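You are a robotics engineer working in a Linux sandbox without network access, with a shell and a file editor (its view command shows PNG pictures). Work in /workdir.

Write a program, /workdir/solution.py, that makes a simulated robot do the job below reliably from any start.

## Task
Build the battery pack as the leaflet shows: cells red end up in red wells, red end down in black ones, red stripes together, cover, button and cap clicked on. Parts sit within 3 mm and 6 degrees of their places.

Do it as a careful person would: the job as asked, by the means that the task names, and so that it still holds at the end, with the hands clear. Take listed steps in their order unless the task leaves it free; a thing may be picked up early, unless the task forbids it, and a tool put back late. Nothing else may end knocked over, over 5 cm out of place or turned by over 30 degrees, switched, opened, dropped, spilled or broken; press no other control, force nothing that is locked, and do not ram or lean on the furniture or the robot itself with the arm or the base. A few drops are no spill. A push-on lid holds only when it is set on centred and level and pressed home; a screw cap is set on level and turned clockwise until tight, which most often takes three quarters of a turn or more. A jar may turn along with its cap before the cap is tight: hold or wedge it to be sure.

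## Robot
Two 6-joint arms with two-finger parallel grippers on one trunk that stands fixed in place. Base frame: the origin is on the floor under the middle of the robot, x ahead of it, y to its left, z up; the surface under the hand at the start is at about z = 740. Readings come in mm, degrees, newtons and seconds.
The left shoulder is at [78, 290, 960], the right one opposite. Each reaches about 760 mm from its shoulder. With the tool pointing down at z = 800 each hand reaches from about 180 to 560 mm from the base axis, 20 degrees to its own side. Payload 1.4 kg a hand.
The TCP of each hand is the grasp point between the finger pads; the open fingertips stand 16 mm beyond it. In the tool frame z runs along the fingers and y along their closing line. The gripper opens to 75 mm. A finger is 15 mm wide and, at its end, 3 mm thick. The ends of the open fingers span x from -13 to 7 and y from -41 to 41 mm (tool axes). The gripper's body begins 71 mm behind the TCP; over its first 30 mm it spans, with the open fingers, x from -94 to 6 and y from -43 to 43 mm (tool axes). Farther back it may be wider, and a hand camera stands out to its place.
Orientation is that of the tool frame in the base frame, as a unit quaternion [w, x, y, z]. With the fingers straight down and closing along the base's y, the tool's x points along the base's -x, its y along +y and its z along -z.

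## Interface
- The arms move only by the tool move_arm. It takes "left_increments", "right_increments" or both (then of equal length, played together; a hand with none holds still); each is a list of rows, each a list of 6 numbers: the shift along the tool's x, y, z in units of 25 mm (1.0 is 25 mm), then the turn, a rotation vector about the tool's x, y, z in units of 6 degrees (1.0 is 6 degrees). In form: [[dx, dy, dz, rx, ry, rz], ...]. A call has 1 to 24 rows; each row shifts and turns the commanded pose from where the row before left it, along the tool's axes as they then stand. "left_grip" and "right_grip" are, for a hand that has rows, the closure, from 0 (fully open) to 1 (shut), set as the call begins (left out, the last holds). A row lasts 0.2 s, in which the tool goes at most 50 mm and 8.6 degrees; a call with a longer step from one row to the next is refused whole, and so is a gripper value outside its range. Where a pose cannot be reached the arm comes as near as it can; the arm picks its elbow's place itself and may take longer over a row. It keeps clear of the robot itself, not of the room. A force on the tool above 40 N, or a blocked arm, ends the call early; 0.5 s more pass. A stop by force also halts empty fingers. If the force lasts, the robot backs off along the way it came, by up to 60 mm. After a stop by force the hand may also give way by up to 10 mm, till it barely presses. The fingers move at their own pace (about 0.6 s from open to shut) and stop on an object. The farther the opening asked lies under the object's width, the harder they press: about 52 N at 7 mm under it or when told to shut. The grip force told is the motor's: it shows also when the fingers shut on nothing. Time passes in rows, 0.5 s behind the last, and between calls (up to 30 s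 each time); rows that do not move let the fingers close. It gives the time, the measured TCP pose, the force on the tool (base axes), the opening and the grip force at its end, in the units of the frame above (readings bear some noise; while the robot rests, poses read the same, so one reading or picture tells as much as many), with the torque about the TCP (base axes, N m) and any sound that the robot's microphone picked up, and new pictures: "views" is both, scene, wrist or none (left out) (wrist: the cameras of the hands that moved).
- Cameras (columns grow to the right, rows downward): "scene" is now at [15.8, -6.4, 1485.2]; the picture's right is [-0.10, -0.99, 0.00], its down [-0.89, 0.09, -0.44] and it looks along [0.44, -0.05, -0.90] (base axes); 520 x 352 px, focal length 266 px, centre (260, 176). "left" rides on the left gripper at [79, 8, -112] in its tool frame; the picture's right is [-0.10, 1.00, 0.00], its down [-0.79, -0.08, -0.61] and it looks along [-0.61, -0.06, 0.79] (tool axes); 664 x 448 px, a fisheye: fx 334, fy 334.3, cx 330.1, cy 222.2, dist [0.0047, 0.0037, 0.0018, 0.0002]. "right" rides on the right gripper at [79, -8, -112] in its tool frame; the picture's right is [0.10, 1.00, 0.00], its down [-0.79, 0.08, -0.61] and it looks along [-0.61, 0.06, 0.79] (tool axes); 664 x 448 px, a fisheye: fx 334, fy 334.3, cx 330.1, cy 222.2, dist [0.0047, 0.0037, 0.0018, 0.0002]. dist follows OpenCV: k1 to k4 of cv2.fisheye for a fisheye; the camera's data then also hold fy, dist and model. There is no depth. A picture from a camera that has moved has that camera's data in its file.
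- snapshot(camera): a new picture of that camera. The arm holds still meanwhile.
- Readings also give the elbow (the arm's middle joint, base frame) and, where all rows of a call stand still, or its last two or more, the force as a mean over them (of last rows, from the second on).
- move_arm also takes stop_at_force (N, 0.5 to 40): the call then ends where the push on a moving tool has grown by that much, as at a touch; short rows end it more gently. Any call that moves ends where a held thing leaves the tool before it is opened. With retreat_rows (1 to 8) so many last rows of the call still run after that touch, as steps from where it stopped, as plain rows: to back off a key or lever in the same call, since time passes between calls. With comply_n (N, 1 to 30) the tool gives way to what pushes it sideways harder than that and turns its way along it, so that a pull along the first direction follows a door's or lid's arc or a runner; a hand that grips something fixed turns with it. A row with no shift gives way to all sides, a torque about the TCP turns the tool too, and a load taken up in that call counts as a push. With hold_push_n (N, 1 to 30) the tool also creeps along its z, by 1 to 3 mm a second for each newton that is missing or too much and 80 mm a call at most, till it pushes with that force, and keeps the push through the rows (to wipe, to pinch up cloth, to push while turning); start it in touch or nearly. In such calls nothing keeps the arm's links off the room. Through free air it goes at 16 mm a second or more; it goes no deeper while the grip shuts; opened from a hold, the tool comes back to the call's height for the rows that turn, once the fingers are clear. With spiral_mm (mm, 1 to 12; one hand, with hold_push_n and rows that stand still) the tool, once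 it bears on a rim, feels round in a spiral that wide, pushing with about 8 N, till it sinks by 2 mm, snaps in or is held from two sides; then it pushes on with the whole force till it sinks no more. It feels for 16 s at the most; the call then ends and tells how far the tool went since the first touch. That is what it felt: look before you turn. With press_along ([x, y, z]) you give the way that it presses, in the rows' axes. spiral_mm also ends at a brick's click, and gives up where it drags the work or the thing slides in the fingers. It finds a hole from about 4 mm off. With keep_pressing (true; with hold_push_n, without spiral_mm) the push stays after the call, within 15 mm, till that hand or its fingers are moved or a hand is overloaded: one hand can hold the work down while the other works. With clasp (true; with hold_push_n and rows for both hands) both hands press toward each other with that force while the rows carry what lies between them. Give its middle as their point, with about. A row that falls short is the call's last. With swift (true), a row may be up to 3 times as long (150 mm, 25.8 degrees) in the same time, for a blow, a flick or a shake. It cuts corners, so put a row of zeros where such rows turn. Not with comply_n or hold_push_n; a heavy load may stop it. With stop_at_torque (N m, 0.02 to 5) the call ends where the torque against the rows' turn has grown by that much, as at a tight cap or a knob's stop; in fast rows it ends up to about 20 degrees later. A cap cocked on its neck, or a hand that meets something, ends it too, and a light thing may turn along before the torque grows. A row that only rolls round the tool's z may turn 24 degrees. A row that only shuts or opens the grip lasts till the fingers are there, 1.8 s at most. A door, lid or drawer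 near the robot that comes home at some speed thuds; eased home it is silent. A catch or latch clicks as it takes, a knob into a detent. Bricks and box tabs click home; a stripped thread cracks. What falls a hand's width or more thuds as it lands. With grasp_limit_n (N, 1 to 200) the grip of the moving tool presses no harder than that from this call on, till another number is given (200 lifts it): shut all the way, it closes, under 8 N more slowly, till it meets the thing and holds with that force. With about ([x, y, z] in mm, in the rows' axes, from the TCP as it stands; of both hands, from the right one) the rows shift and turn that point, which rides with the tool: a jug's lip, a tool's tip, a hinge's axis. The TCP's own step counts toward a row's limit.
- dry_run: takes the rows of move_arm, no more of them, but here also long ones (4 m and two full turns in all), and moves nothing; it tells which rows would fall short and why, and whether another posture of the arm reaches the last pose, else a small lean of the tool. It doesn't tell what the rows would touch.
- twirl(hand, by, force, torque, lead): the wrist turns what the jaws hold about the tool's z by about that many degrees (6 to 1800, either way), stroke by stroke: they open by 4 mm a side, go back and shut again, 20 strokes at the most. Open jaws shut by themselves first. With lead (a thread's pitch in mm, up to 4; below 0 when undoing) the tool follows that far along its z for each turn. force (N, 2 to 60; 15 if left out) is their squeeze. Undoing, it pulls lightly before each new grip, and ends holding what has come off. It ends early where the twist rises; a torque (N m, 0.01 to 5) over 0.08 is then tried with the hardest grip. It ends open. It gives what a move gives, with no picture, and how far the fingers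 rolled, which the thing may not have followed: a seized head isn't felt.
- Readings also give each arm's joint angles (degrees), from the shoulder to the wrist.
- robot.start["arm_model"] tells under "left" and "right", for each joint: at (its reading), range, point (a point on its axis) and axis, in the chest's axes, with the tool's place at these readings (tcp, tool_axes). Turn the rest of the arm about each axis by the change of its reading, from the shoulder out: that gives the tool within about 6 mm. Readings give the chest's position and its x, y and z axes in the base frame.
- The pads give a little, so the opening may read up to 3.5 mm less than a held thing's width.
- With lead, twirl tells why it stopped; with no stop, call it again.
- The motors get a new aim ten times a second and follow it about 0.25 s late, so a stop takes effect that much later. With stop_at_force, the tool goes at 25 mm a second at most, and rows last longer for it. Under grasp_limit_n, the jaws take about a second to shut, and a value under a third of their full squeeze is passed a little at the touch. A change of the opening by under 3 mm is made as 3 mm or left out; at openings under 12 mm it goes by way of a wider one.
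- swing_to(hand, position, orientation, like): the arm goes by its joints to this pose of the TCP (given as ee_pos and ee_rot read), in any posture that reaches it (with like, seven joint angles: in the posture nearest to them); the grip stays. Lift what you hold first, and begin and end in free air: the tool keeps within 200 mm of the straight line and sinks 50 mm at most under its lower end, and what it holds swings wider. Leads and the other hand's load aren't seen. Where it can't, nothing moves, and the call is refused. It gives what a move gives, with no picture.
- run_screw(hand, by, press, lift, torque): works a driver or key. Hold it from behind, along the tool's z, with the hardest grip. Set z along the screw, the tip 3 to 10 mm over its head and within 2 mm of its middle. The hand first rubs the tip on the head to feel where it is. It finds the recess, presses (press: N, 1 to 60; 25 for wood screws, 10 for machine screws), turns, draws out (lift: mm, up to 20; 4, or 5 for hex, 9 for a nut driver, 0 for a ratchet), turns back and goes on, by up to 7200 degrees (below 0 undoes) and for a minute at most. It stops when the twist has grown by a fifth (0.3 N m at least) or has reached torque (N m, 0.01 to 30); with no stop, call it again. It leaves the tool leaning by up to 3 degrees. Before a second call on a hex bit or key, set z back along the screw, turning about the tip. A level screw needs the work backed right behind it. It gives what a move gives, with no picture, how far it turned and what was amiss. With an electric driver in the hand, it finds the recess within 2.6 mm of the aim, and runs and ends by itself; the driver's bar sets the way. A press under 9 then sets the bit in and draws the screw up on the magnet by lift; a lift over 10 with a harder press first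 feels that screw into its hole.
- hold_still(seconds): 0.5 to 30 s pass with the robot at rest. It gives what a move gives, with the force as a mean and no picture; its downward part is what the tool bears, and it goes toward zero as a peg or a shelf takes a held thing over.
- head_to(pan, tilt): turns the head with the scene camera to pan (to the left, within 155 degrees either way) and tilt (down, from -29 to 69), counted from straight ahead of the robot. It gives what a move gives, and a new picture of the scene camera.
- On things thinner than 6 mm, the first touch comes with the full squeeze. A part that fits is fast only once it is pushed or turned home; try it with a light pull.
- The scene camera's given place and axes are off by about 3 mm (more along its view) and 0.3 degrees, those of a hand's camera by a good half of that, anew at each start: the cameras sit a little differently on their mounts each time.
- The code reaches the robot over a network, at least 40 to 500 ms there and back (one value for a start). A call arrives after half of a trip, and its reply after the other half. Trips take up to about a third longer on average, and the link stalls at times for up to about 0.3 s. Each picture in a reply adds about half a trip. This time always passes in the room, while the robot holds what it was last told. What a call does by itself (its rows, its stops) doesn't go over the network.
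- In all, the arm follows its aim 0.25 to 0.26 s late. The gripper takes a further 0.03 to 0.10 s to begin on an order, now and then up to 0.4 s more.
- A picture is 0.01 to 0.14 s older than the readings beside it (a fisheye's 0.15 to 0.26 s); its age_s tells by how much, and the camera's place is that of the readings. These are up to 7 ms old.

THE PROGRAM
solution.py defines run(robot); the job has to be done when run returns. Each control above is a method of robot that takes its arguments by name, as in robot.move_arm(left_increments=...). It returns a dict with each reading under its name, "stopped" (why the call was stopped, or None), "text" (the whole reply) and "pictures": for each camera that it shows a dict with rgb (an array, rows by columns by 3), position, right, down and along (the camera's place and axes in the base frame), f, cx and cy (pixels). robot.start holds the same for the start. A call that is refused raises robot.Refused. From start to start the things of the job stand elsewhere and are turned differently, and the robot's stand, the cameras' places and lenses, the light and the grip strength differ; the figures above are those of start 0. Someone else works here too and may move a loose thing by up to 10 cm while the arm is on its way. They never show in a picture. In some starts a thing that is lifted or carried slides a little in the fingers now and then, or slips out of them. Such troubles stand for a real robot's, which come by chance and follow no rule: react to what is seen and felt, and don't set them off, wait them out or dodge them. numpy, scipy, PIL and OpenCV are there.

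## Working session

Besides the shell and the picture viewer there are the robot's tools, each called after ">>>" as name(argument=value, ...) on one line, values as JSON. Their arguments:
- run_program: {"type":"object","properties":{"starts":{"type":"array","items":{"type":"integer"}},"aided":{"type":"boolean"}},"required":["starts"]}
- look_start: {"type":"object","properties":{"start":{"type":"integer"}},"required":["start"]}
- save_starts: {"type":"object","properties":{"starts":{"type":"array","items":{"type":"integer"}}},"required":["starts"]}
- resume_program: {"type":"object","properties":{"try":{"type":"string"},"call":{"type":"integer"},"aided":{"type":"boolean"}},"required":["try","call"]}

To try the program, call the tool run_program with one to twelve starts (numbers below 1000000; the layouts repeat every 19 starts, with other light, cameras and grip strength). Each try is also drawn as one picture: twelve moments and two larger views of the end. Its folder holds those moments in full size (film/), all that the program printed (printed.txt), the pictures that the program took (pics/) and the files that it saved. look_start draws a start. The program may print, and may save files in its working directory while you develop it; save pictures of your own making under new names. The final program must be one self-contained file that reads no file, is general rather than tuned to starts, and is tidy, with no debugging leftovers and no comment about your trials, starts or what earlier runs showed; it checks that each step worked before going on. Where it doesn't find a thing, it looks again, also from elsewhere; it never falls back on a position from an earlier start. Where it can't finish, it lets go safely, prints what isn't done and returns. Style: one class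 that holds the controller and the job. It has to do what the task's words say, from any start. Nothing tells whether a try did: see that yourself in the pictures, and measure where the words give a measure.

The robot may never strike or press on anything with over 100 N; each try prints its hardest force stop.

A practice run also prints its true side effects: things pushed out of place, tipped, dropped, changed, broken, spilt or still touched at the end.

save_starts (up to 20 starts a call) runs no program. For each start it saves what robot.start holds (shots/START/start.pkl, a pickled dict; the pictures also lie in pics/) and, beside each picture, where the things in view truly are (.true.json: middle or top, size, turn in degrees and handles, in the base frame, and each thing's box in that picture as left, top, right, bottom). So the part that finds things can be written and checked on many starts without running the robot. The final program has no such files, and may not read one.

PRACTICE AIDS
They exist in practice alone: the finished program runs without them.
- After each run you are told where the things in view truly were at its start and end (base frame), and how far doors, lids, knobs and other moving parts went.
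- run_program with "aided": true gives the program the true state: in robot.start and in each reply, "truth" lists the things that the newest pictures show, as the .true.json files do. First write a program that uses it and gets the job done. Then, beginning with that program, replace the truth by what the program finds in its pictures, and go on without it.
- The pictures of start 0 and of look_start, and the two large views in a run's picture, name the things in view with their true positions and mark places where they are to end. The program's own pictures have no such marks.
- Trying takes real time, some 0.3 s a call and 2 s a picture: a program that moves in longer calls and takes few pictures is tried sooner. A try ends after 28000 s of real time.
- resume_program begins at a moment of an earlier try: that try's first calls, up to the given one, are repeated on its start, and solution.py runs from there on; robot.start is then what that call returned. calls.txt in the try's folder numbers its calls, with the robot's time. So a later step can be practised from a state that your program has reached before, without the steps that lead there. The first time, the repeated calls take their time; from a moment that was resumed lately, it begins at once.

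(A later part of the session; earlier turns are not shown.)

View /workdir/v/a.png

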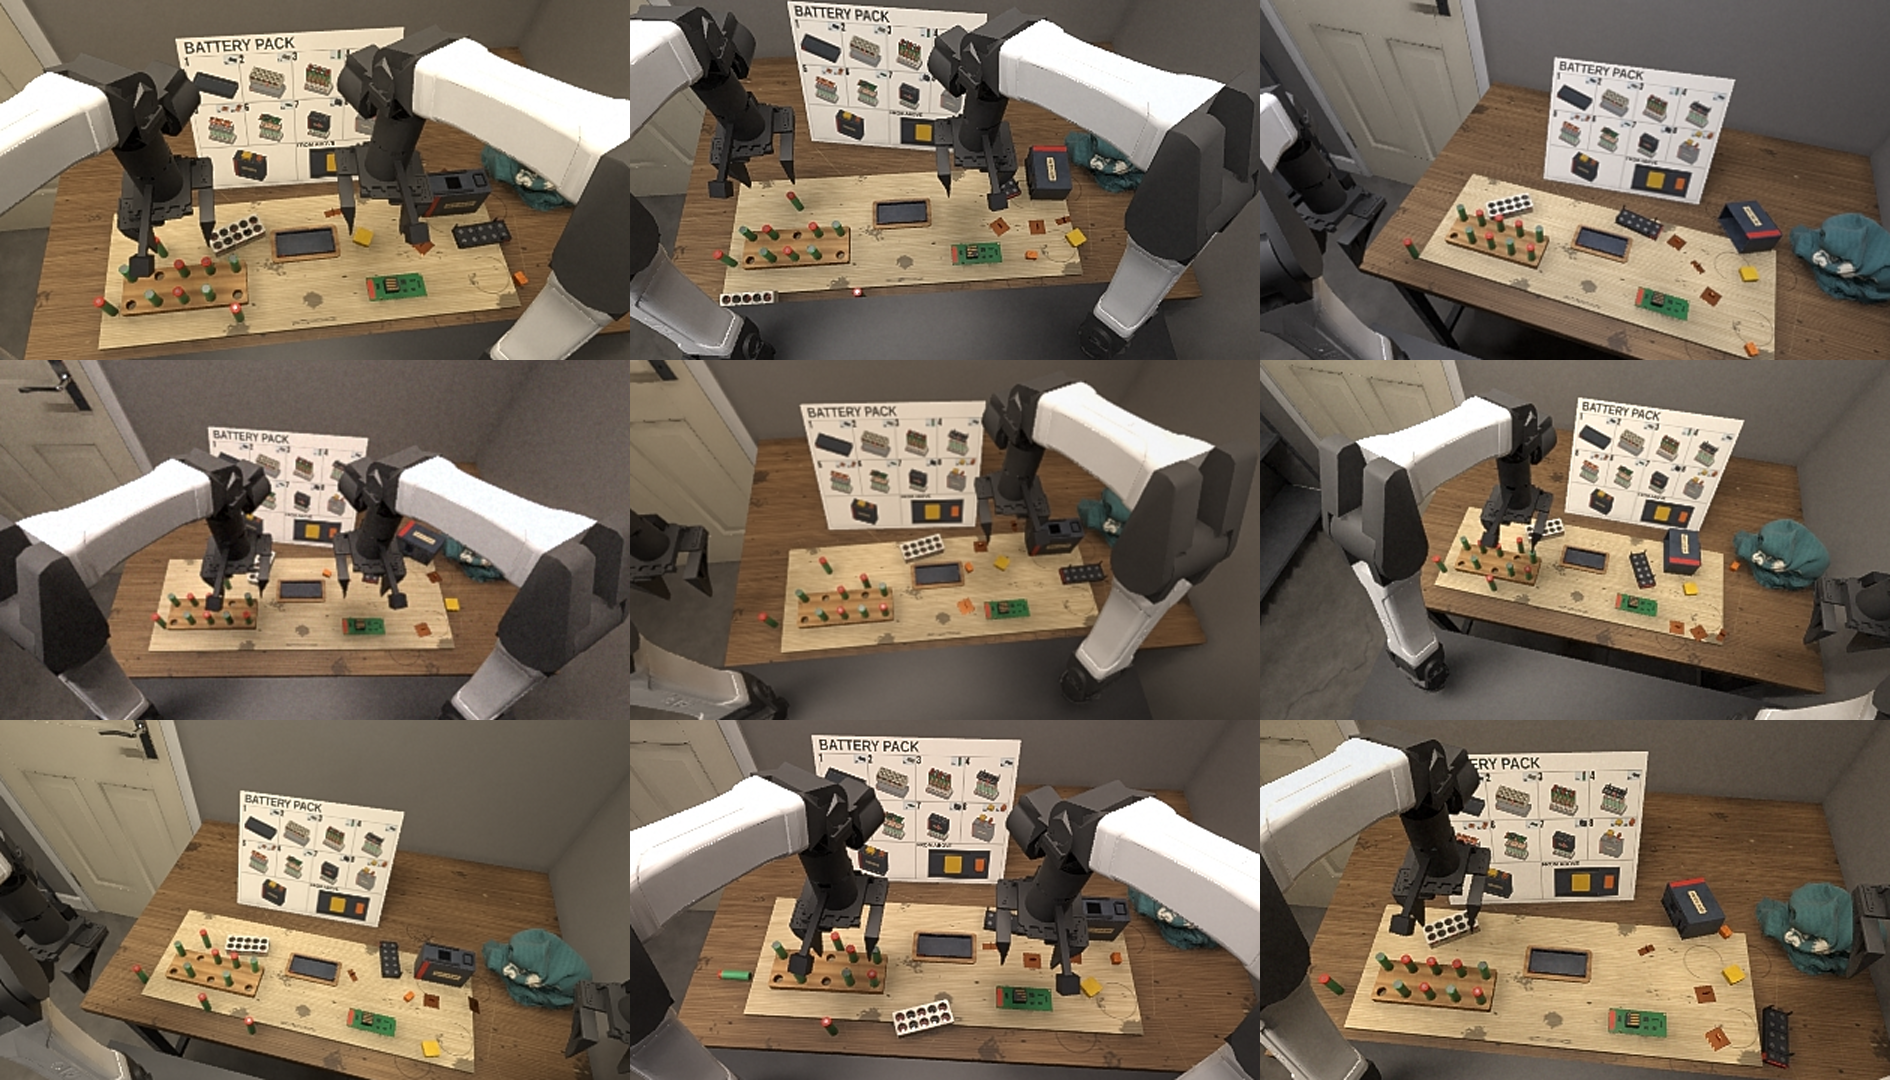

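View /workdir/v/b.png

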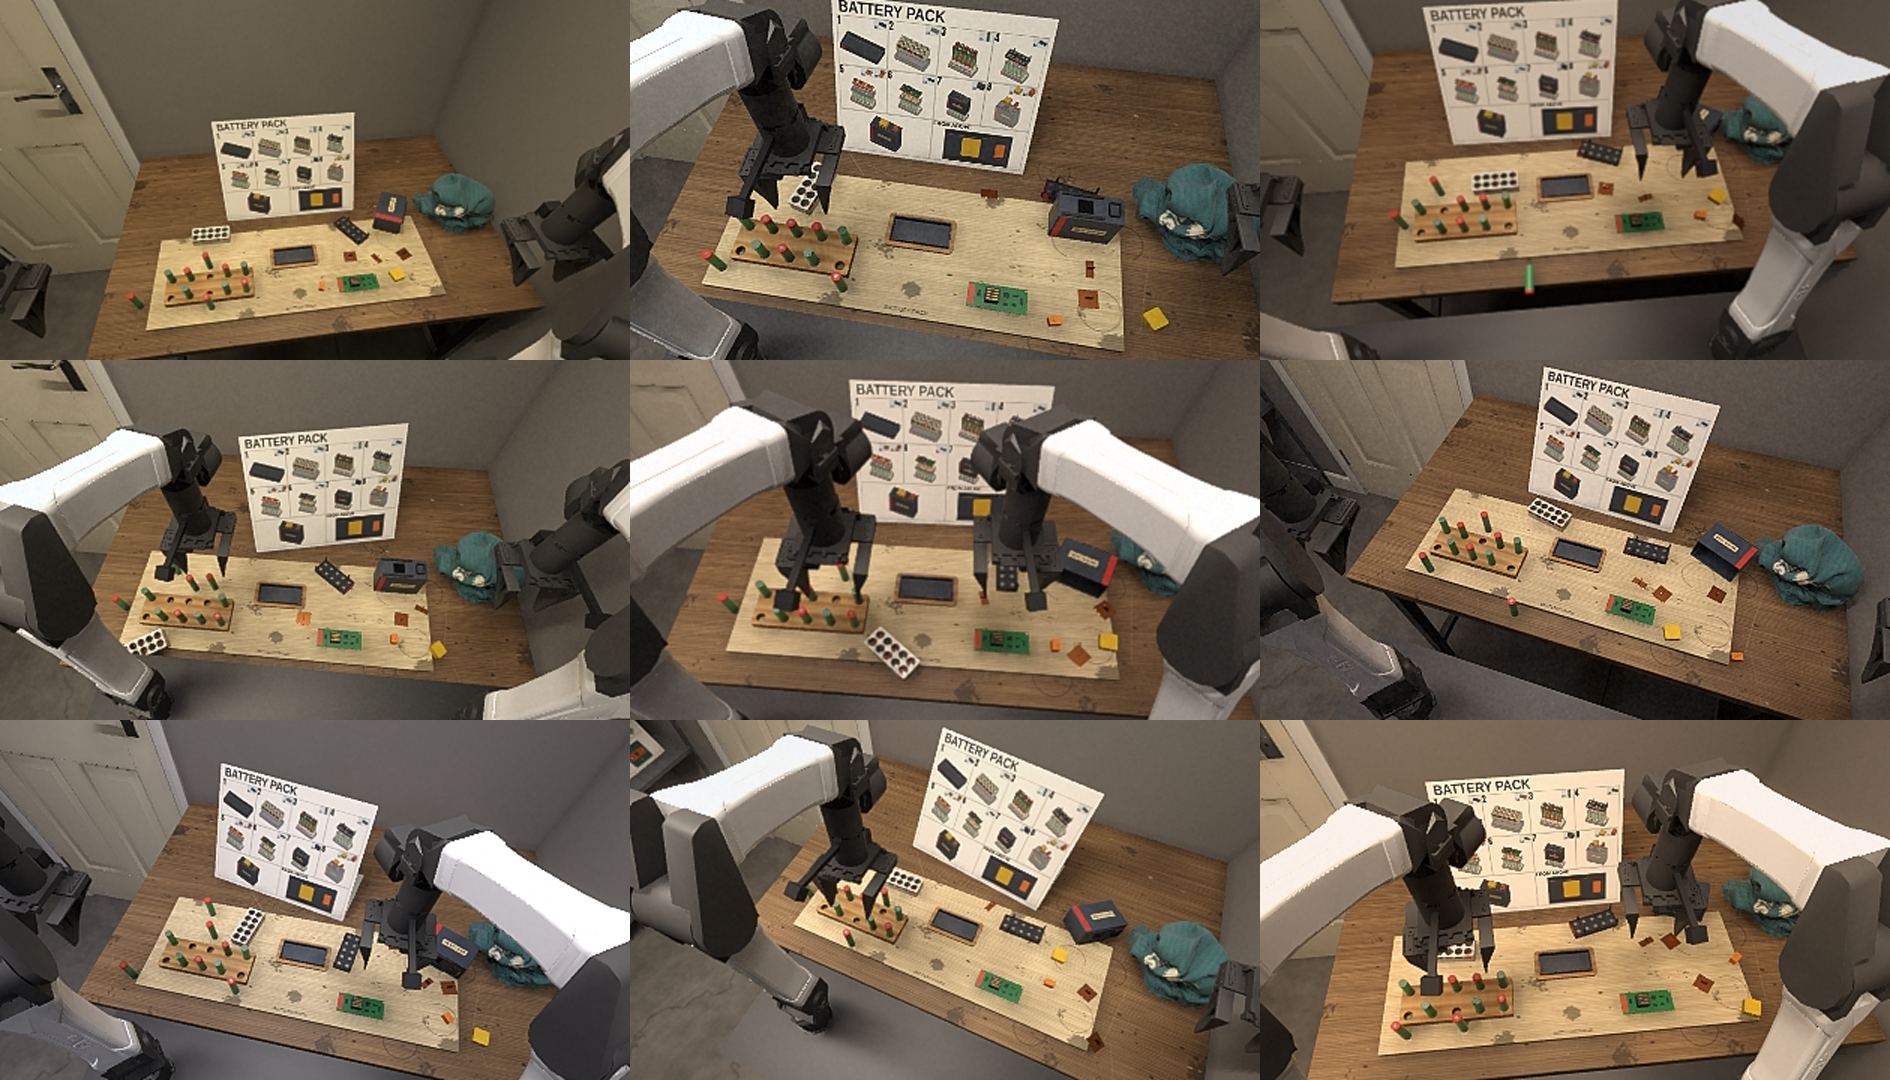

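```bash
cd /workdir; python3 -c "
import pickle
for s in range(19):
    d=pickle.load(open(f'shots/{s}/start.pkl','rb'))
    print(s,d['left_ee_pos'],d['left_ee_rot'],d['right_ee_pos'],d['right_ee_rot'],d['head pan, tilt'],d['chest position'],[ (c,p['rgb'].shape,round(p['f']),p['cx'],p['cy']) for c,p in d['pictures'].items()], d['pictures']['scene']['position'])
"
```

```text
0 [300.6, 143.3, 966.8] [-0.003, 0.0, 1.0, -0.002] [298.6, -148.1, 966.7] [-0.002, -0.002, 1.0, 0.003] [-5.9, 63.9] [0.1, -0.1, 960.0] [('scene', (352, 520, 3), 266, 260.0, 176.0), ('right', (448, 664, 3), 334, 330.1, 222.2), ('left', (448, 664, 3), 334, 330.1, 222.2)] [  15.8   -6.4 1485.2]
1 [359.8, 264.6, 966.6] [-0.01, 0.0, 1.0, 0.003] [318.6, -98.2, 966.5] [-0.002, -0.003, 1.0, -0.003] [-3.5, 68.8] [-0.0, 0.1, 960.1] [('scene', (352, 520, 3), 226, 260.0, 176.0), ('right', (448, 664, 3), 334, 330.1, 222.2), ('left', (448, 664, 3), 334, 330.1, 222.2)] [   9.8   -3.3 1480.1]
2 [221.2, 503.8, 965.1] [-0.003, 0.0, 1.0, 0.006] [291.0, -415.4, 987.8] [-0.002, 0.001, 1.0, -0.007] [18.7, 56.2] [-0.1, -0.1, 960.0] [('scene', (352, 520, 3), 248, 260.0, 176.0), ('right', (448, 664, 3), 334, 330.1, 222.2), ('left', (448, 664, 3), 334, 330.1, 222.2)] [  21.1   22.6 1494.1]
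3 [311.1, 118.9, 967.6] [-0.001, 0.001, 1.0, -0.002] [309.6, -131.9, 969.4] [0.007, -0.001, 1.0, 0.002] [-0.6, 63.6] [-0.2, -0.0, 960.1] [('scene', (352, 520, 3), 196, 260.0, 176.0), ('right', (448, 664, 3), 334, 330.1, 222.2), ('left', (448, 664, 3), 334, 330.1, 222.2)] [ 1.6400e+01 -6.0000e-01  1.4855e+03]
4 [281.5, 431.5, 966.4] [-0.001, -0.001, 1.0, 0.008] [348.9, -186.4, 966.4] [0.001, 0.0, 1.0, -0.002] [-5.1, 68.8] [-0.1, 0.1, 960.0] [('scene', (352, 520, 3), 205, 260.0, 176.0), ('right', (448, 664, 3), 334, 330.1, 222.2), ('left', (448, 664, 3), 334, 330.1, 222.2)] [   9.7   -5.  1480.1]
5 [350.6, 184.6, 966.8] [0.002, -0.001, 1.0, 0.002] [272.4, -446.9, 964.6] [0.0, 0.001, 1.0, -0.009] [12.5, 66.9] [-0.1, 0.0, 960.0] [('scene', (352, 520, 3), 195, 260.0, 176.0), ('right', (448, 664, 3), 334, 330.1, 222.2), ('left', (448, 664, 3), 334, 330.1, 222.2)] [  11.    12.6 1482.1]
6 [212.5, 513.4, 966.5] [-0.002, 0.0, 1.0, 0.008] [298.2, -404.5, 963.3] [0.0, 0.002, 1.0, -0.007] [14.0, 57.2] [-0.0, 0.1, 960.0] [('scene', (352, 520, 3), 222, 260.0, 176.0), ('right', (448, 664, 3), 334, 330.1, 222.2), ('left', (448, 664, 3), 334, 330.1, 222.2)] [  21.7   16.9 1492.8]
7 [297.8, 151.9, 967.2] [0.002, 0.0, 1.0, 0.001] [300.3, -143.1, 966.6] [-0.006, -0.003, 1.0, -0.008] [3.0, 63.3] [0.1, 0.0, 960.1] [('scene', (352, 520, 3), 256, 260.0, 176.0), ('right', (448, 664, 3), 334, 330.1, 222.2), ('left', (448, 664, 3), 334, 330.1, 222.2)] [  16.6    3.2 1485.8]
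8 [334.4, 211.8, 966.6] [0.001, -0.001, 1.0, 0.002] [291.7, -418.1, 995.9] [0.001, 0.001, 1.0, -0.007] [5.4, 63.6] [-0.1, 0.0, 960.0] [('scene', (352, 520, 3), 262, 260.0, 176.0), ('right', (448, 664, 3), 334, 330.1, 222.2), ('left', (448, 664, 3), 334, 330.1, 222.2)] [  16.1    5.9 1485.4]
9 [272.3, 454.2, 995.9] [0.0, 0.0, 1.0, 0.007] [253.8, -476.5, 1013.7] [0.001, 0.003, 1.0, -0.01] [-7.4, 53.7] [0.1, -0.1, 959.9] [('scene', (352, 520, 3), 202, 260.0, 176.0), ('right', (448, 664, 3), 334, 330.1, 222.2), ('left', (448, 664, 3), 334, 330.1, 222.2)] [  26.8   -9.4 1497.3]
10 [298.6, 257.3, 967.3] [0.0, -0.001, 1.0, -0.003] [295.0, -403.4, 963.0] [-0.005, -0.001, 1.0, -0.006] [9.3, 65.1] [0.1, 0.2, 959.8] [('scene', (352, 520, 3), 267, 260.0, 176.0), ('right', (448, 664, 3), 334, 330.1, 222.2), ('left', (448, 664, 3), 334, 330.1, 222.2)] [  13.8    9.8 1483.9]
11 [272.2, 447.8, 964.1] [-0.004, -0.001, 1.0, 0.006] [364.8, -218.2, 966.0] [-0.001, 0.0, 1.0, 0.003] [-5.0, 66.7] [-0.1, 0.1, 960.0] [('scene', (352, 520, 3), 231, 260.0, 176.0), ('right', (448, 664, 3), 334, 330.1, 222.2), ('left', (448, 664, 3), 334, 330.1, 222.2)] [  12.4   -5.  1482.3]
12 [322.1, 229.7, 966.6] [0.0, 0.0, 1.0, 0.003] [298.0, -398.1, 963.6] [-0.003, 0.001, 1.0, -0.003] [5.3, 65.3] [0.2, 0.1, 959.9] [('scene', (352, 520, 3), 200, 260.0, 176.0), ('right', (448, 664, 3), 334, 330.1, 222.2), ('left', (448, 664, 3), 334, 330.1, 222.2)] [  14.     5.6 1483.7]
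13 [287.5, 171.1, 988.5] [0.001, 0.0, 1.0, 0.001] [320.8, -96.0, 966.5] [0.002, -0.002, 1.0, -0.001] [4.2, 62.7] [0.0, 0.1, 960.0] [('scene', (352, 520, 3), 253, 260.0, 176.0), ('right', (448, 664, 3), 334, 330.1, 222.2), ('left', (448, 664, 3), 334, 330.1, 222.2)] [  17.3    4.7 1486.4]
14 [208.6, 512.7, 997.9] [-0.002, -0.001, 1.0, 0.005] [298.5, -402.2, 987.5] [-0.001, 0.002, 1.0, -0.006] [18.2, 63.0] [-0.1, 0.2, 960.1] [('scene', (352, 520, 3), 232, 260.0, 176.0), ('right', (448, 664, 3), 334, 330.1, 222.2), ('left', (448, 664, 3), 334, 330.1, 222.2)] [  13.9   19.7 1486.1]
15 [227.6, 497.8, 1023.8] [-0.001, -0.002, 1.0, 0.009] [322.6, -85.8, 966.0] [-0.001, -0.002, 1.0, -0.002] [12.6, 62.2] [-0.0, 0.1, 960.3] [('scene', (352, 520, 3), 211, 260.0, 176.0), ('right', (448, 664, 3), 334, 330.1, 222.2), ('left', (448, 664, 3), 334, 330.1, 222.2)] [  16.5   14.  1487. ]
16 [256.6, 304.2, 984.7] [0.001, 0.0, 1.0, 0.002] [307.5, -377.2, 962.5] [-0.002, 0.003, 1.0, -0.005] [24.6, 66.2] [-0.1, 0.1, 959.9] [('scene', (352, 520, 3), 209, 260.0, 176.0), ('right', (448, 664, 3), 334, 330.1, 222.2), ('left', (448, 664, 3), 334, 330.1, 222.2)] [   7.8   24.5 1482.7]
17 [310.8, 125.8, 988.2] [0.001, -0.001, 1.0, 0.003] [368.2, -204.4, 965.8] [-0.004, -0.001, 1.0, 0.002] [-5.4, 60.9] [-0.1, 0.2, 959.9] [('scene', (352, 520, 3), 245, 260.0, 176.0), ('right', (448, 664, 3), 334, 330.1, 222.2), ('left', (448, 664, 3), 334, 330.1, 222.2)] [  19.2   -6.2 1488.5]
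18 [188.0, 528.1, 966.5] [-0.002, -0.002, 1.0, 0.01] [308.0, -378.3, 962.9] [-0.001, 0.002, 1.0, -0.006] [5.0, 55.9] [-0.1, -0.0, 960.0] [('scene', (352, 520, 3), 213, 260.0, 176.0), ('right', (448, 664, 3), 334, 330.1, 222.2), ('left', (448, 664, 3), 334, 330.1, 222.2)] [  24.9    6.2 1494.5]
```

```bash
cd /workdir; cat > /tmp/p.py <<'E'
import pickle,numpy as np,cv2
d=pickle.load(open('shots/10/start.pkl','rb'))
p=d['pictures']['scene']
cv2.imwrite('v/a.png',cv2.resize(p['rgb'][...,::-1],None,fx=3,fy=3,interpolation=cv2.INTER_CUBIC))
# top-down view
def top(p,z=752,x0=150,x1=750,y0=-550,y1=650,s=1.5):
    X,Y=np.meshgrid(np.arange(x1,x0,-1/s),np.arange(y1,y0,-1/s),indexing='ij')
    P=np.stack([X,Y,np.full_like(X,z)],-1)-p['position']
    u=P@p['right']/(P@p['along'])*p['f']+p['cx']-.5;v=P@p['down']/(P@p['along'])*p['f']+p['cy']-.5
    return cv2.remap(p['rgb'],u.astype('f4'),v.astype('f4'),cv2.INTER_CUBIC)
im=top(p)[...,::-1].copy()
for x in range(200,750,100): cv2.line(im,(0,int((750-x)*1.5)),(1800,int((750-x)*1.5)),(255,255,0),1); cv2.putText(im,str(x),(0,int((750-x)*1.5)),0,.5,(0,255,255))
for y in range(-500,650,100): cv2.line(im,(int((650-y)*1.5),0),(int((650-y)*1.5),900),(255,255,0),1); cv2.putText(im,str(y),(int((650-y)*1.5),15),0,.5,(0,255,255))
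cv2.imwrite('v/b.png',im)
E
python3 /tmp/p.py
```

```text
(no output)
```

View /workdir/v/b.png

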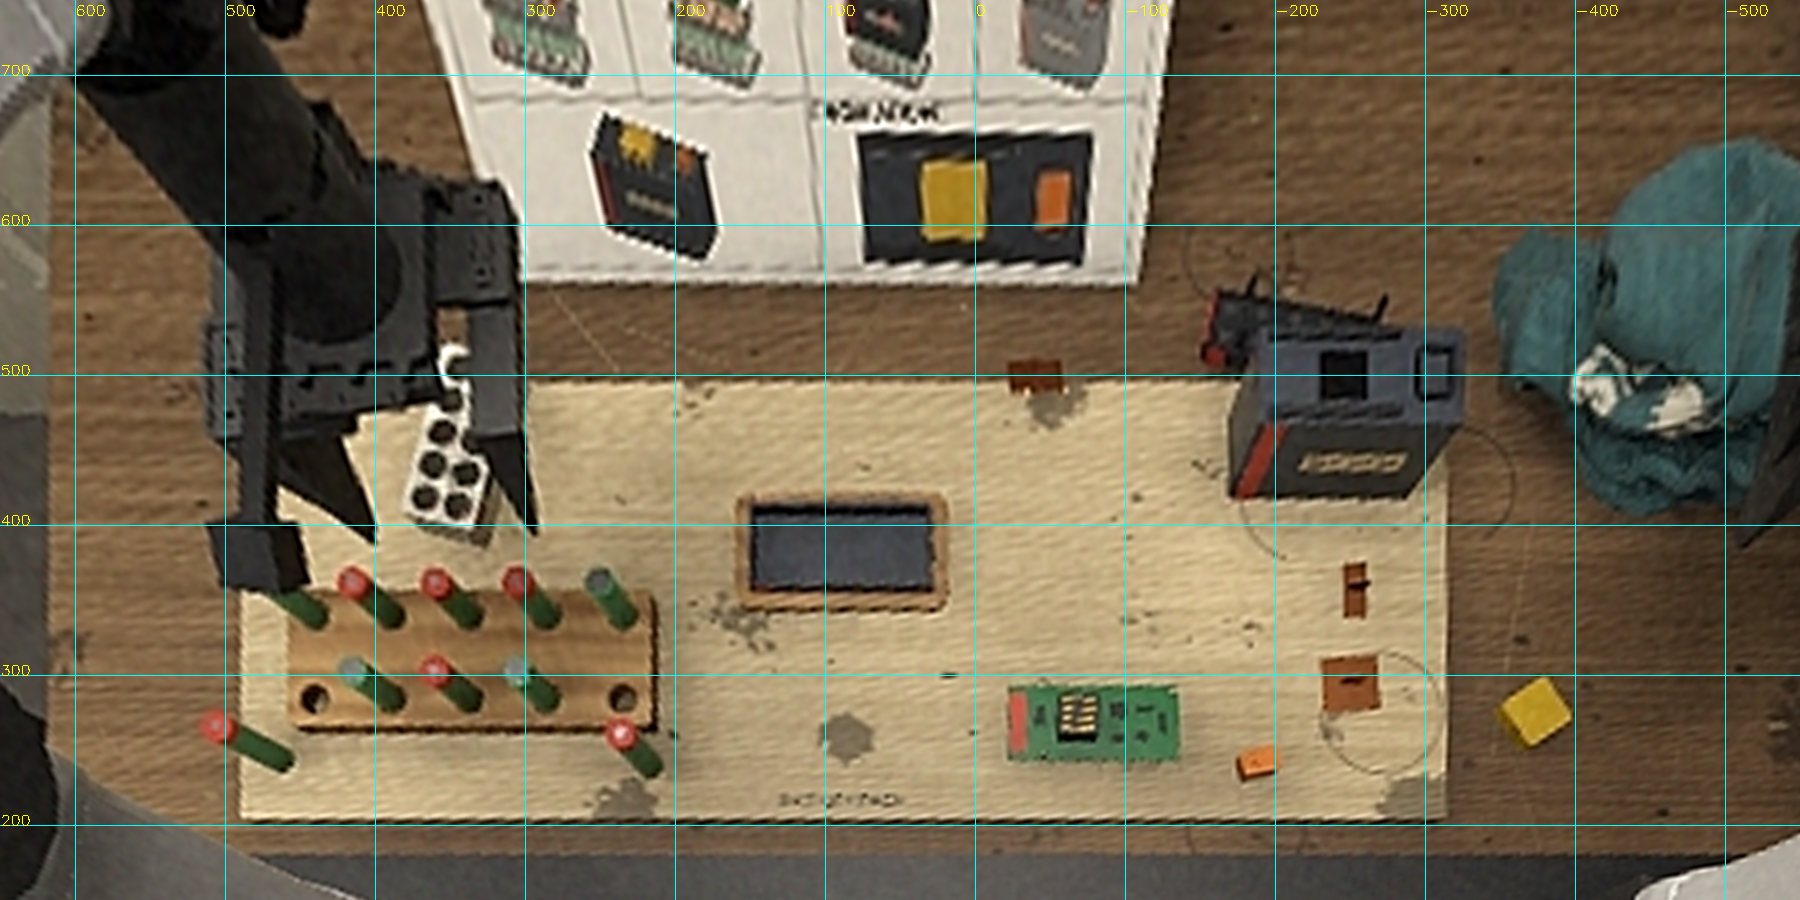

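```bash
cd /workdir; cat > explib.py <<'E'
import numpy as np, pickle
from scipy.spatial.transform import Rotation as Rot
def q2R(q): return Rot.from_quat([q[1],q[2],q[3],q[0]]).as_matrix()
def R2q(R):
    q=Rot.from_matrix(R).as_quat(); return [float(q[3]),float(q[0]),float(q[1]),float(q[2])]
DOWN=np.diag([-1.,1,-1])
def Rz(a): return Rot.from_euler('z',a,degrees=True).as_matrix()
def Ry(a): return Rot.from_euler('y',a,degrees=True).as_matrix()
def Rx(a): return Rot.from_euler('x',a,degrees=True).as_matrix()
def tool(yaw=0,pitch=0,roll=0):
    "pitch>0: fingers lean to point ahead"
    return Rz(yaw)@Rx(roll)@Ry(-pitch)@DOWN
class X:
    def __init__(s,robot):
        s.r=robot; s.last=robot.start; s.log=[]
        s.cmd={h:s.pose(h) for h in('left','right')}
    def pose(s,h): return np.array(s.last[h+'_ee_pos'],float),q2R(s.last[h+'_ee_rot'])
    def rows(s,a,b,step=30,turn=7):
        p0,R0=a;p1,R1=b
        rv=Rot.from_matrix(R0.T@R1).as_rotvec()
        n=int(max(1,np.ceil(np.linalg.norm(p1-p0)/step),np.ceil(np.degrees(np.linalg.norm(rv))/turn)))
        out=[];R=R0
        for i in range(n):
            out.append([*(R.T@(p1-p0)/n/25),*(np.degrees(rv)/n/6)]); R=R@Rot.from_rotvec(rv/n).as_matrix()
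        return [[float(v) for v in r] for r in out]
    def go(s,h,p,R,frm='meas',step=30,**k):
        p=np.array(p,float)
        rows=s.rows(s.pose(h) if frm=='meas' else s.cmd[h],(p,R),step)
        views=k.pop('views','none')
        while rows:
            c,rows=rows[:24],rows[24:]
            s.last=s.r.move_arm(**{h+'_increments':c},views=views if not rows else 'none',**k)
        s.cmd[h]=(p,R)
        pm,Rm=s.pose(h)
        print(h,'t',s.last['clock'],'aim',p.round(1),'err',(pm-p).round(1),np.degrees(Rot.from_matrix(Rm@R.T).as_rotvec()).round(1),'F',s.last[h+'_ft_force'],'w',s.last[h+'_width'],s.last['stopped'])
        s.log.append(s.last)
        return s.last
    def snap(s,c):
        r=s.r.snapshot(camera=c); s.log.append(r); return r
    def save(s): pickle.dump(s.log,open('log.pkl','wb'))
E
cat explib.py > solution.py; cat >> solution.py <<'E'
def run(robot):
    x=X(robot)
    print(robot.start.get('truth'))
    r=x.go('left',[350,257,1000],tool(),views='wrist'); print(r['text']); print(r.keys())
    for i in range(3):
        r=robot.move_arm(left_increments=[[0]*6]); print(r['left_ee_pos'],r['left_ee_rot'],r['left_ft_force'],r['clock']); x.last=r
    x.go('left',[470,200,1020],tool(0,25),views='wrist')
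    r=x.snap('left'); print(r['text'])
    x.go('left',[560,220,1010],tool(0,40),views='wrist')
    x.go('left',[560,120,1010],tool(0,40),views='wrist')
    x.go('left',[560,20,1010],tool(0,40),views='wrist')
    x.go('left',[530,20,910],tool(0,40),views='wrist')
    x.go('left',[530,120,910],tool(0,40),views='wrist')
    x.go('left',[530,220,910],tool(0,40),views='wrist')
    x.go('left',[400,220,950],tool(0,0))
    x.go('left',[382,89,800],tool(0,0),views='wrist')
    x.go('left',[382,89,900],tool(0,0))
    x.go('left',[440,338,900],tool(0,0))
    x.go('left',[450,338,815],tool(-15,0),views='wrist')
    x.go('left',[350,338,950],tool(0,0))
    x.go('right',[271,-71,900],tool(0,0))
    x.go('right',[271,-71,810],tool(0,0),views='wrist')
    x.go('right',[330,-243,810],tool(0,0),views='wrist')
    x.go('right',[275,-372,800],tool(0,0),views='wrist')
    x.go('right',[300,-243,920],tool(0,0))
    x.go('right',[450,-243,900],tool(0,0),views='wrist')
    x.go('right',[480,-150,920],tool(0,0))
    x.go('right',[500,-130,850],tool(-30,10),views='wrist')
    x.save()
E
```

```text
(no output)
```

>>> run_program(starts=[10], aided=true)

```text
start 10: the program ran to its end; ended at 39 s after 26 calls; force stops 0; side effects: pack cover is still touched; picture: runs/003_start10/film.png
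truly, at the start (base frame, mm): cell cradle middle [450.0, 338.0, 764.0], turned -15.0 degrees; lithium cell middle [246.0, 221.0, 784.0], turned 151.0 degrees; lithium cell middle [338.0, 234.0, 784.0], turned -90.0 degrees; lithium cell middle [284.0, 284.0, 784.0], turned -90.0 degrees; lithium cell middle [338.0, 284.0, 784.0], turned -90.0 degrees; lithium cell middle [284.0, 334.0, 784.0], turned -90.0 degrees; lithium cell middle [338.0, 334.0, 784.0], turned -90.0 degrees; lithium cell middle [284.0, 384.0, 784.0], turned -90.0 degrees; lithium cell middle [338.0, 384.0, 784.0], turned -90.0 degrees; lithium cell middle [250.0, 466.0, 784.0], turned -95.0 degrees; lithium cell middle [338.0, 434.0, 784.0], turned -90.0 degrees; contact carrier middle [530.0, -202.0, 761.0], turned -102.0 degrees; narrow bus bar middle [362.0, -245.0, 759.0], turned -89.0 degrees; wide bus bar middle [300.0, -242.0, 759.0], turned 95.0 degrees; wide bus bar middle [509.0, -34.0, 755.0], turned -177.0 degrees; circuit board middle [271.0, -71.0, 770.0], turned -90.0 degrees
truly, at the end (base frame, mm): cell cradle middle [450.0, 338.0, 764.0], turned -15.0 degrees; lithium cell middle [246.0, 221.0, 784.0], turned 151.0 degrees; lithium cell middle [338.0, 234.0, 784.0], turned -90.0 degrees; lithium cell middle [284.0, 284.0, 784.0], turned -90.0 degrees; lithium cell middle [338.0, 284.0, 784.0], turned -90.0 degrees; lithium cell middle [284.0, 334.0, 784.0], turned -90.0 degrees; lithium cell middle [338.0, 334.0, 784.0], turned -90.0 degrees; lithium cell middle [284.0, 384.0, 784.0], turned -90.0 degrees; lithium cell middle [338.0, 384.0, 784.0], turned -90.0 degrees; lithium cell middle [250.0, 466.0, 784.0], turned -95.0 degrees; lithium cell middle [338.0, 434.0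, 784.0], turned -90.0 degrees; contact carrier middle [530.0, -202.0, 761.0], turned -102.0 degrees; narrow bus bar middle [362.0, -245.0, 759.0], turned -89.0 degrees; wide bus bar middle [300.0, -242.0, 759.0], turned 95.0 degrees; wide bus bar middle [509.0, -34.0, 755.0], turned -177.0 degrees; circuit board middle [271.0, -71.0, 770.0], turned -90.0 degrees
ts allow a turn about the tool's z of", 'chest position', 'chest axes', 'head pan, tilt', 'truth', 'pictures'])
[350.7, 256.6, 1000.9] [0.004, 0.0, 1.0, 0.0] [-0.7, -0.2, 0.0] 2.0
[350.7, 256.6, 1001.0] [0.004, 0.0, 1.0, 0.0] [-0.6, -0.7, -1.4] 2.8
[350.7, 256.6, 1001.0] [0.004, 0.0, 1.0, 0.0] [-0.9, -0.4, -0.8] 3.5
left t 5.1 aim [ 470.  200. 1020.] err [-3.1  3.2 -2.2] [-0.1  0.6 -0. ] F [-0.5, 0.5, -1.2] w 74.9 None
taken
left t 6.7 aim [ 560.  220. 1010.] err [ 0.7 -5.1  0.4] [ 0.2  0.2 -0.2] F [-6.9, 1.5, -2.7] w 74.9 None
left t 8.1 aim [ 560.  120. 1010.] err [0.9 2.6 1.4] [-0.2 -0.6 -0.1] F [-0.4, 1.4, -0.8] w 74.9 None
left t 9.6 aim [ 560.   20. 1010.] err [ 0.8  8.5 -0.9] [-0.2 -0.3 -0.3] F [-3.7, 3.9, -1.8] w 74.9 None
left t 11.0 aim [530.  20. 910.] err [ 2.4  0.3 -1.4] [0.4 0.5 0.6] F [2.8, -2.6, 0.7] w 74.9 None
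left t 12.4 aim [530. 120. 910.] err [-1.4 -0.1 -2.6] [ 0.3  0.1 -0. ] F [3.9, -2.1, 1.2] w 74.9 None
left t 13.8 aim [530. 220. 910.] err [-0.8 -0.4 -0.7] [ 0.1  0.2 -0.1] F [2.6, 0.0, -0.1] w 74.9 None
left t 15.6 aim [400. 220. 950.] err [-0.5  3.9  2.5] [-0.2 -0.7 -0.1] F [2.4, -1.4, 0.5] w 74.9 None
left t 17.6 aim [382.  89. 800.] err [-3.2 -0.6  1.3] [-0.2  0.3  0. ] F [-4.1, 2.2, 1.1] w 74.9 None
left t 19.0 aim [382.  89. 900.] err [ 0.  -1.2 -5.5] [0.  0.8 0. ] F [-0.9, -0.2, -1.4] w 74.9 None
left t 21.4 aim [440. 338. 900.] err [ 0.7 -1.1  6.3] [ 0.5 -1.1  0.2] F [-1.1, -0.9, -0.6] w 74.9 None
left t 22.9 aim [450. 338. 815.] err [0.7 0.5 1.8] [-0.3  0.2  0.3] F [-5.7, 0.1, -0.1] w 74.9 None
left t 24.7 aim [350. 338. 950.] err [ 2.  -0.6 -2.3] [ 0.   0.1 -0.8] F [1.7, -0.4, 0.1] w 74.9 None
right t 27.6 aim [271. -71. 900.] err [-1.1 -1.8  1.2] [0.3 0.3 0. ] F [-1.4, -1.1, -0.7] w 74.9 None
right t 29.0 aim [271. -71. 810.] err [1.6 1.8 1.3] [ 0.1 -0.2  0. ] F [0.3, -0.1, 1.3] w 74.9 None
right t 31.0 aim [ 330. -243.  810.] err [-1.4 -0.3 -0.5] [-0.5 -0.2  0.1] F [-3.8, -0.7, -0.4] w 74.9 None
right t 32.8 aim [ 275. -372.  800.] err [ 0.6 -0.5 -0.8] [-0.2  0.3 -0.2] F [-2.4, 1.5, 0.5] w 74.9 None
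right t 34.6 aim [ 300. -243.  920.] err [-2.2 -1.4 -0.5] [ 0.3  0.2 -0.2] F [-0.8, -2.3, -1.4] w 74.9 None
right t 36.4 aim [ 450. -243.  900.] err [2.  3.3 4.2] [ 0.1 -0.7  0.3] F [-5.8, -1.0, -1.3] w 74.9 None
right t 37.8 aim [ 480. -150.  920.] err [10.8  2.6 -4.7] [ 1.  -2.9 -0.1] F [-9.4, -2.6, -2.8] w 74.9 None
right t 39.4 aim [ 500. -130.  850.] err [-15.4  -8.1   1.4] [-1.5  3.9  0.1] F [2.2, 0.3, 2.4] w 74.9 None
```

```bash
cd /workdir; ls runs/003_start10 runs/003_start10/pics; head -c 5000 runs/003_start10/printed.txt | cut -c1-600; head -5 runs/003_start10/calls.txt | cut -c1-300
```

```text
runs/003_start10:
calls.txt
film
film.png
log.pkl
pics
printed.txt
solution.py

runs/003_start10/pics:
000_left.json
000_left.png
000_right.json
000_right.png
000_scene.json
000_scene.png
001_left.json
001_left.png
005_left.json
005_left.png
007_left.json
007_left.png
008_left.json
008_left.png
009_left.json
009_left.png
010_left.json
010_left.png
011_left.json
011_left.png
013_left.json
013_left.png
014_left.json
014_left.png
016_left.json
016_left.png
020_left.json
020_left.png
024_right.json
024_right.png
026_right.json
026_right.png
027_right.json
027_right.png
030_right.json
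030_right.png
032_right.json
032_right.png
[{'name': 'cell cradle', 'centre': [450.0, 338.0, 764.0], 'size': [112.0, 48.0, 25.0], 'yaw': -15.0, 'tilt': 0, 'foot_top_z': [752.0, 777.0]}, {'name': 'lithium cell', 'centre': [246.0, 221.0, 784.0], 'size': [18.0, 18.0, 65.0], 'yaw': 151.0, 'tilt': 0, 'foot_top_z': [752.0, 817.0]}, {'name': 'lithium cell', 'centre': [338.0, 234.0, 784.0], 'size': [18.0, 18.0, 65.0], 'yaw': -90.0, 'tilt': 180, 'foot_top_z': [752.0, 817.0]}, {'name': 'lithium cell', 'centre': [284.0, 284.0, 784.0], 'size': [18.0, 18.0, 65.0], 'yaw': -90.0, 'tilt': 180, 'foot_top_z': [752.0, 817.0]}, {'name': 'lithium cell', 'c
left t 1.2 aim [ 350.  257. 1000.] err [ 0.3 -0.5  0.9] [ 0.  -0.2  0. ] F [-3.2, 1.1, -1.8] w 74.9 None
clock: 1.2
left_ee_pos: [350.3, 256.5, 1000.9]
left_ee_rot: [0.002, 0.0, 1.0, 0.0]
left_ft_force: [-3.2, 1.1, -1.8]
left_moment: [-0.04, -0.07, -0.01]
left_width: 74.9
left_finger_force: 0.1
left_joint angles: [7.4, 14.2, 0.0, 83.8, 81.7, 90.1, 7.4]
left_elbow: [144.0, 289.0, 1216.2]
right_ee_pos: [294.9, -403.4, 963.0]
right_ee_rot: [-0.005, -0.001, 1.0, -0.006]
right_ft_force: [1.0, 0.0, 0.3]
right_moment: [0.03, -0.03, 0.04]
right_width: 74.9
right_finger_force: 0.0
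right_joint angles: [-19.9, 5.9, 0.0, 102.3, 72.0, 90.8, -20.0]
right_elbow: [104.0, -315.8, 1223.0]
left joints allow a turn about the tool's z of: [130.0, -110.0]
chest position: [0.1, 0.2, 959.8]
chest axes: [[1.0, 0.0, 0.0], [0.0, 1.0, 0.0], [0.0, 0.0, 1.0]]
head pan, tilt: [9.3, 65.1]
dict_keys(['stopped', 'text', 'clock', 'left_ee_pos', 'left_ee_rot', 'left_ft_force', 'left_moment', 'left_width', 'left_finger_force', 'left_joint angles', 'left_elbow', 'right_ee_pos', 'right_ee_rot', 'right_ft_force', 'right_moment', 'right_width', 'right_finger_force', 'right_joint angles', 'right_elbow', "left joints allow a turn about the tool's z of", 'chest position', 'chest axes', 'head pan, tilt', 'truth', 'pictures'])
[350.7, 256.6, 1000.9] [0.004, 0.0, 1.0, 0.0] [-0.7, -0.2, 0.0] 2.0
[350.7, 256.6, 1001.0] [0.004, 0.0, 1.0, 0.0] [-0.6, -0.7, -1.4] 2.8
[350.7, 256.6, 1001.0] [0.004, 0.0, 1.0, 0.0] [-0.9, -0.4, -0.8] 3.5
left t 5.1 aim [ 470.  200. 1020.] err [-3.1  3.2 -2.2] [-0.1  0.6 -0. ] F [-0.5, 0.5, -1.2] w 74.9 None
taken
left t 6.7 aim [ 560.  220. 1010.] err [ 0.7 -5.1  0.4] [ 0.2  0.2 -0.2] F [-6.9, 1.5, -2.7] w 74.9 None
left t 8.1 aim [ 560.  120. 1010.] err [0.9 2.6 1.4] [-0.2 -0.6 -0.1] F [-0.4, 1.4, -0.8] w 74.9 None
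left t 9.6 aim [ 560.   20. 1010.] err [ 0.8  8.5 -0.9] [-0.2 -0.3 -0.3] F [-3.7, 3.9, -1.8] w 74.9 None
left t 11.0 aim [530.  20. 910.] err [ 2.4  0.3 -1.4] [0.4 0.5 0.6] F [2.8, -2.6, 0.7] w 74.9 None
left t 12.4 aim [530. 120. 910.] err [-1.4 -0.1 -2.6] [ 0.3  0.1 -0. ] F [3.9, -2.1, 1.2] w 74.9 None
left t 13.8 aim [530. 220. 910.] err [-0.8 -0.4 -0.7] [ 0.1  0.2 -0.1] F [2.6, 0.0, -0.1] w 74.9 None
left t 15.6 aim [400. 220. 950.] err [-0.5  3.9  2.5] [-0.2 -0.7 -0.1] F [2.4, -1.4, 0.5] w 74.9 None
left t 17.6 aim [382.  89. 800.] err [-3.2 -0.6  1.3] [-0.2  0.3  0. ] F [-4.1, 2.2, 1.1] w 74.9 None
left t 19.0 aim [382.  89. 900.] err [ 0.  -1.2 -5.5] [0.  0.8 0. ] F [-0.9, -0.2, -1.4] w 74.9 None
left t 21.4 aim [440. 338. 900.] err [ 0.7 -1.1  6.3] [ 0.5 -1.1  0.2] F [-1.1, -0.9, -0.6] w 74.9 None
left t 22.9 aim [450. 338. 815.] err [0.7 0.5 1.8] [-0.3  0.2
1 1.2 s move_arm
2 2.0 s move_arm
3 2.8 s move_arm
4 3.5 s move_arm
5 5.1 s move_arm
```

View /workdir/runs/003_start10/film.png

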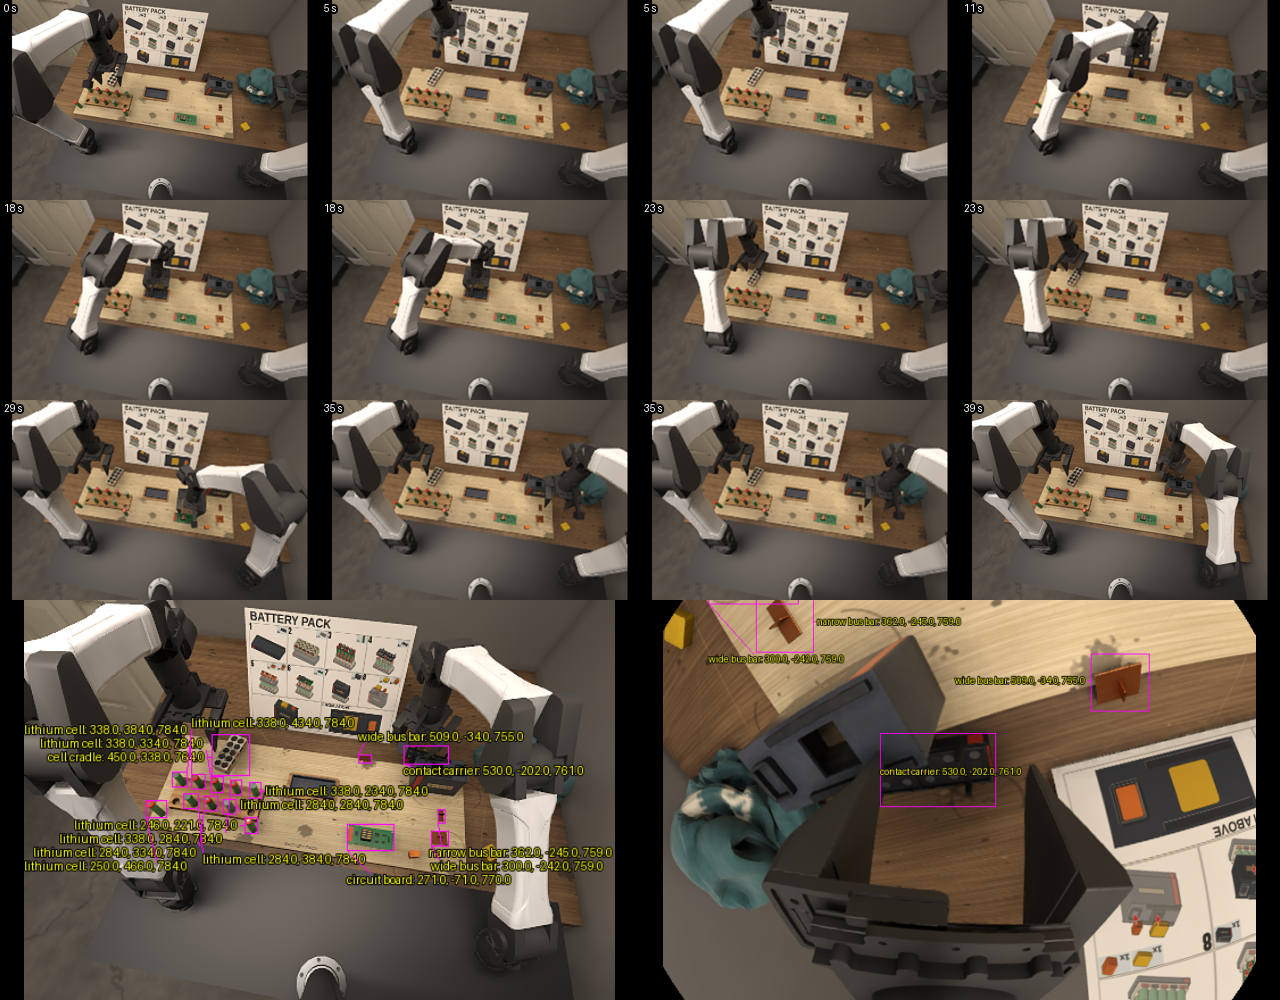

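```bash
cd /workdir; cat > m.py <<'E'
import sys,cv2,numpy as np
# usage: m.py out cols scale files...
out,cols,sc=sys.argv[1],int(sys.argv[2]),float(sys.argv[3])
ims=[]
for f in sys.argv[4:]:
    i=cv2.imread(f)
    if 'left' in f or 'right' in f: i=i[::-1,::-1]
    i=cv2.resize(i,(int(664*sc),int(448*sc)),interpolation=cv2.INTER_CUBIC if sc>1 else cv2.INTER_AREA)
    cv2.putText(i,f.split('/')[-1],(5,15),0,.5,(0,255,255)); ims.append(i)
while len(ims)%cols: ims.append(ims[0]*0)
cv2.imwrite(out,np.vstack([np.hstack(ims[i:i+cols]) for i in range(0,len(ims),cols)]))
E
P=runs/003_start10/pics; python3 m.py v/a.png 2 1.4 $P/005_left.png $P/007_left.png $P/008_left.png $P/009_left.png;  python3 m.py v/b.png 2 1.4 $P/010_left.png $P/011_left.png $P/013_left.png $P/014_left.png
```

```text
(no output)
```

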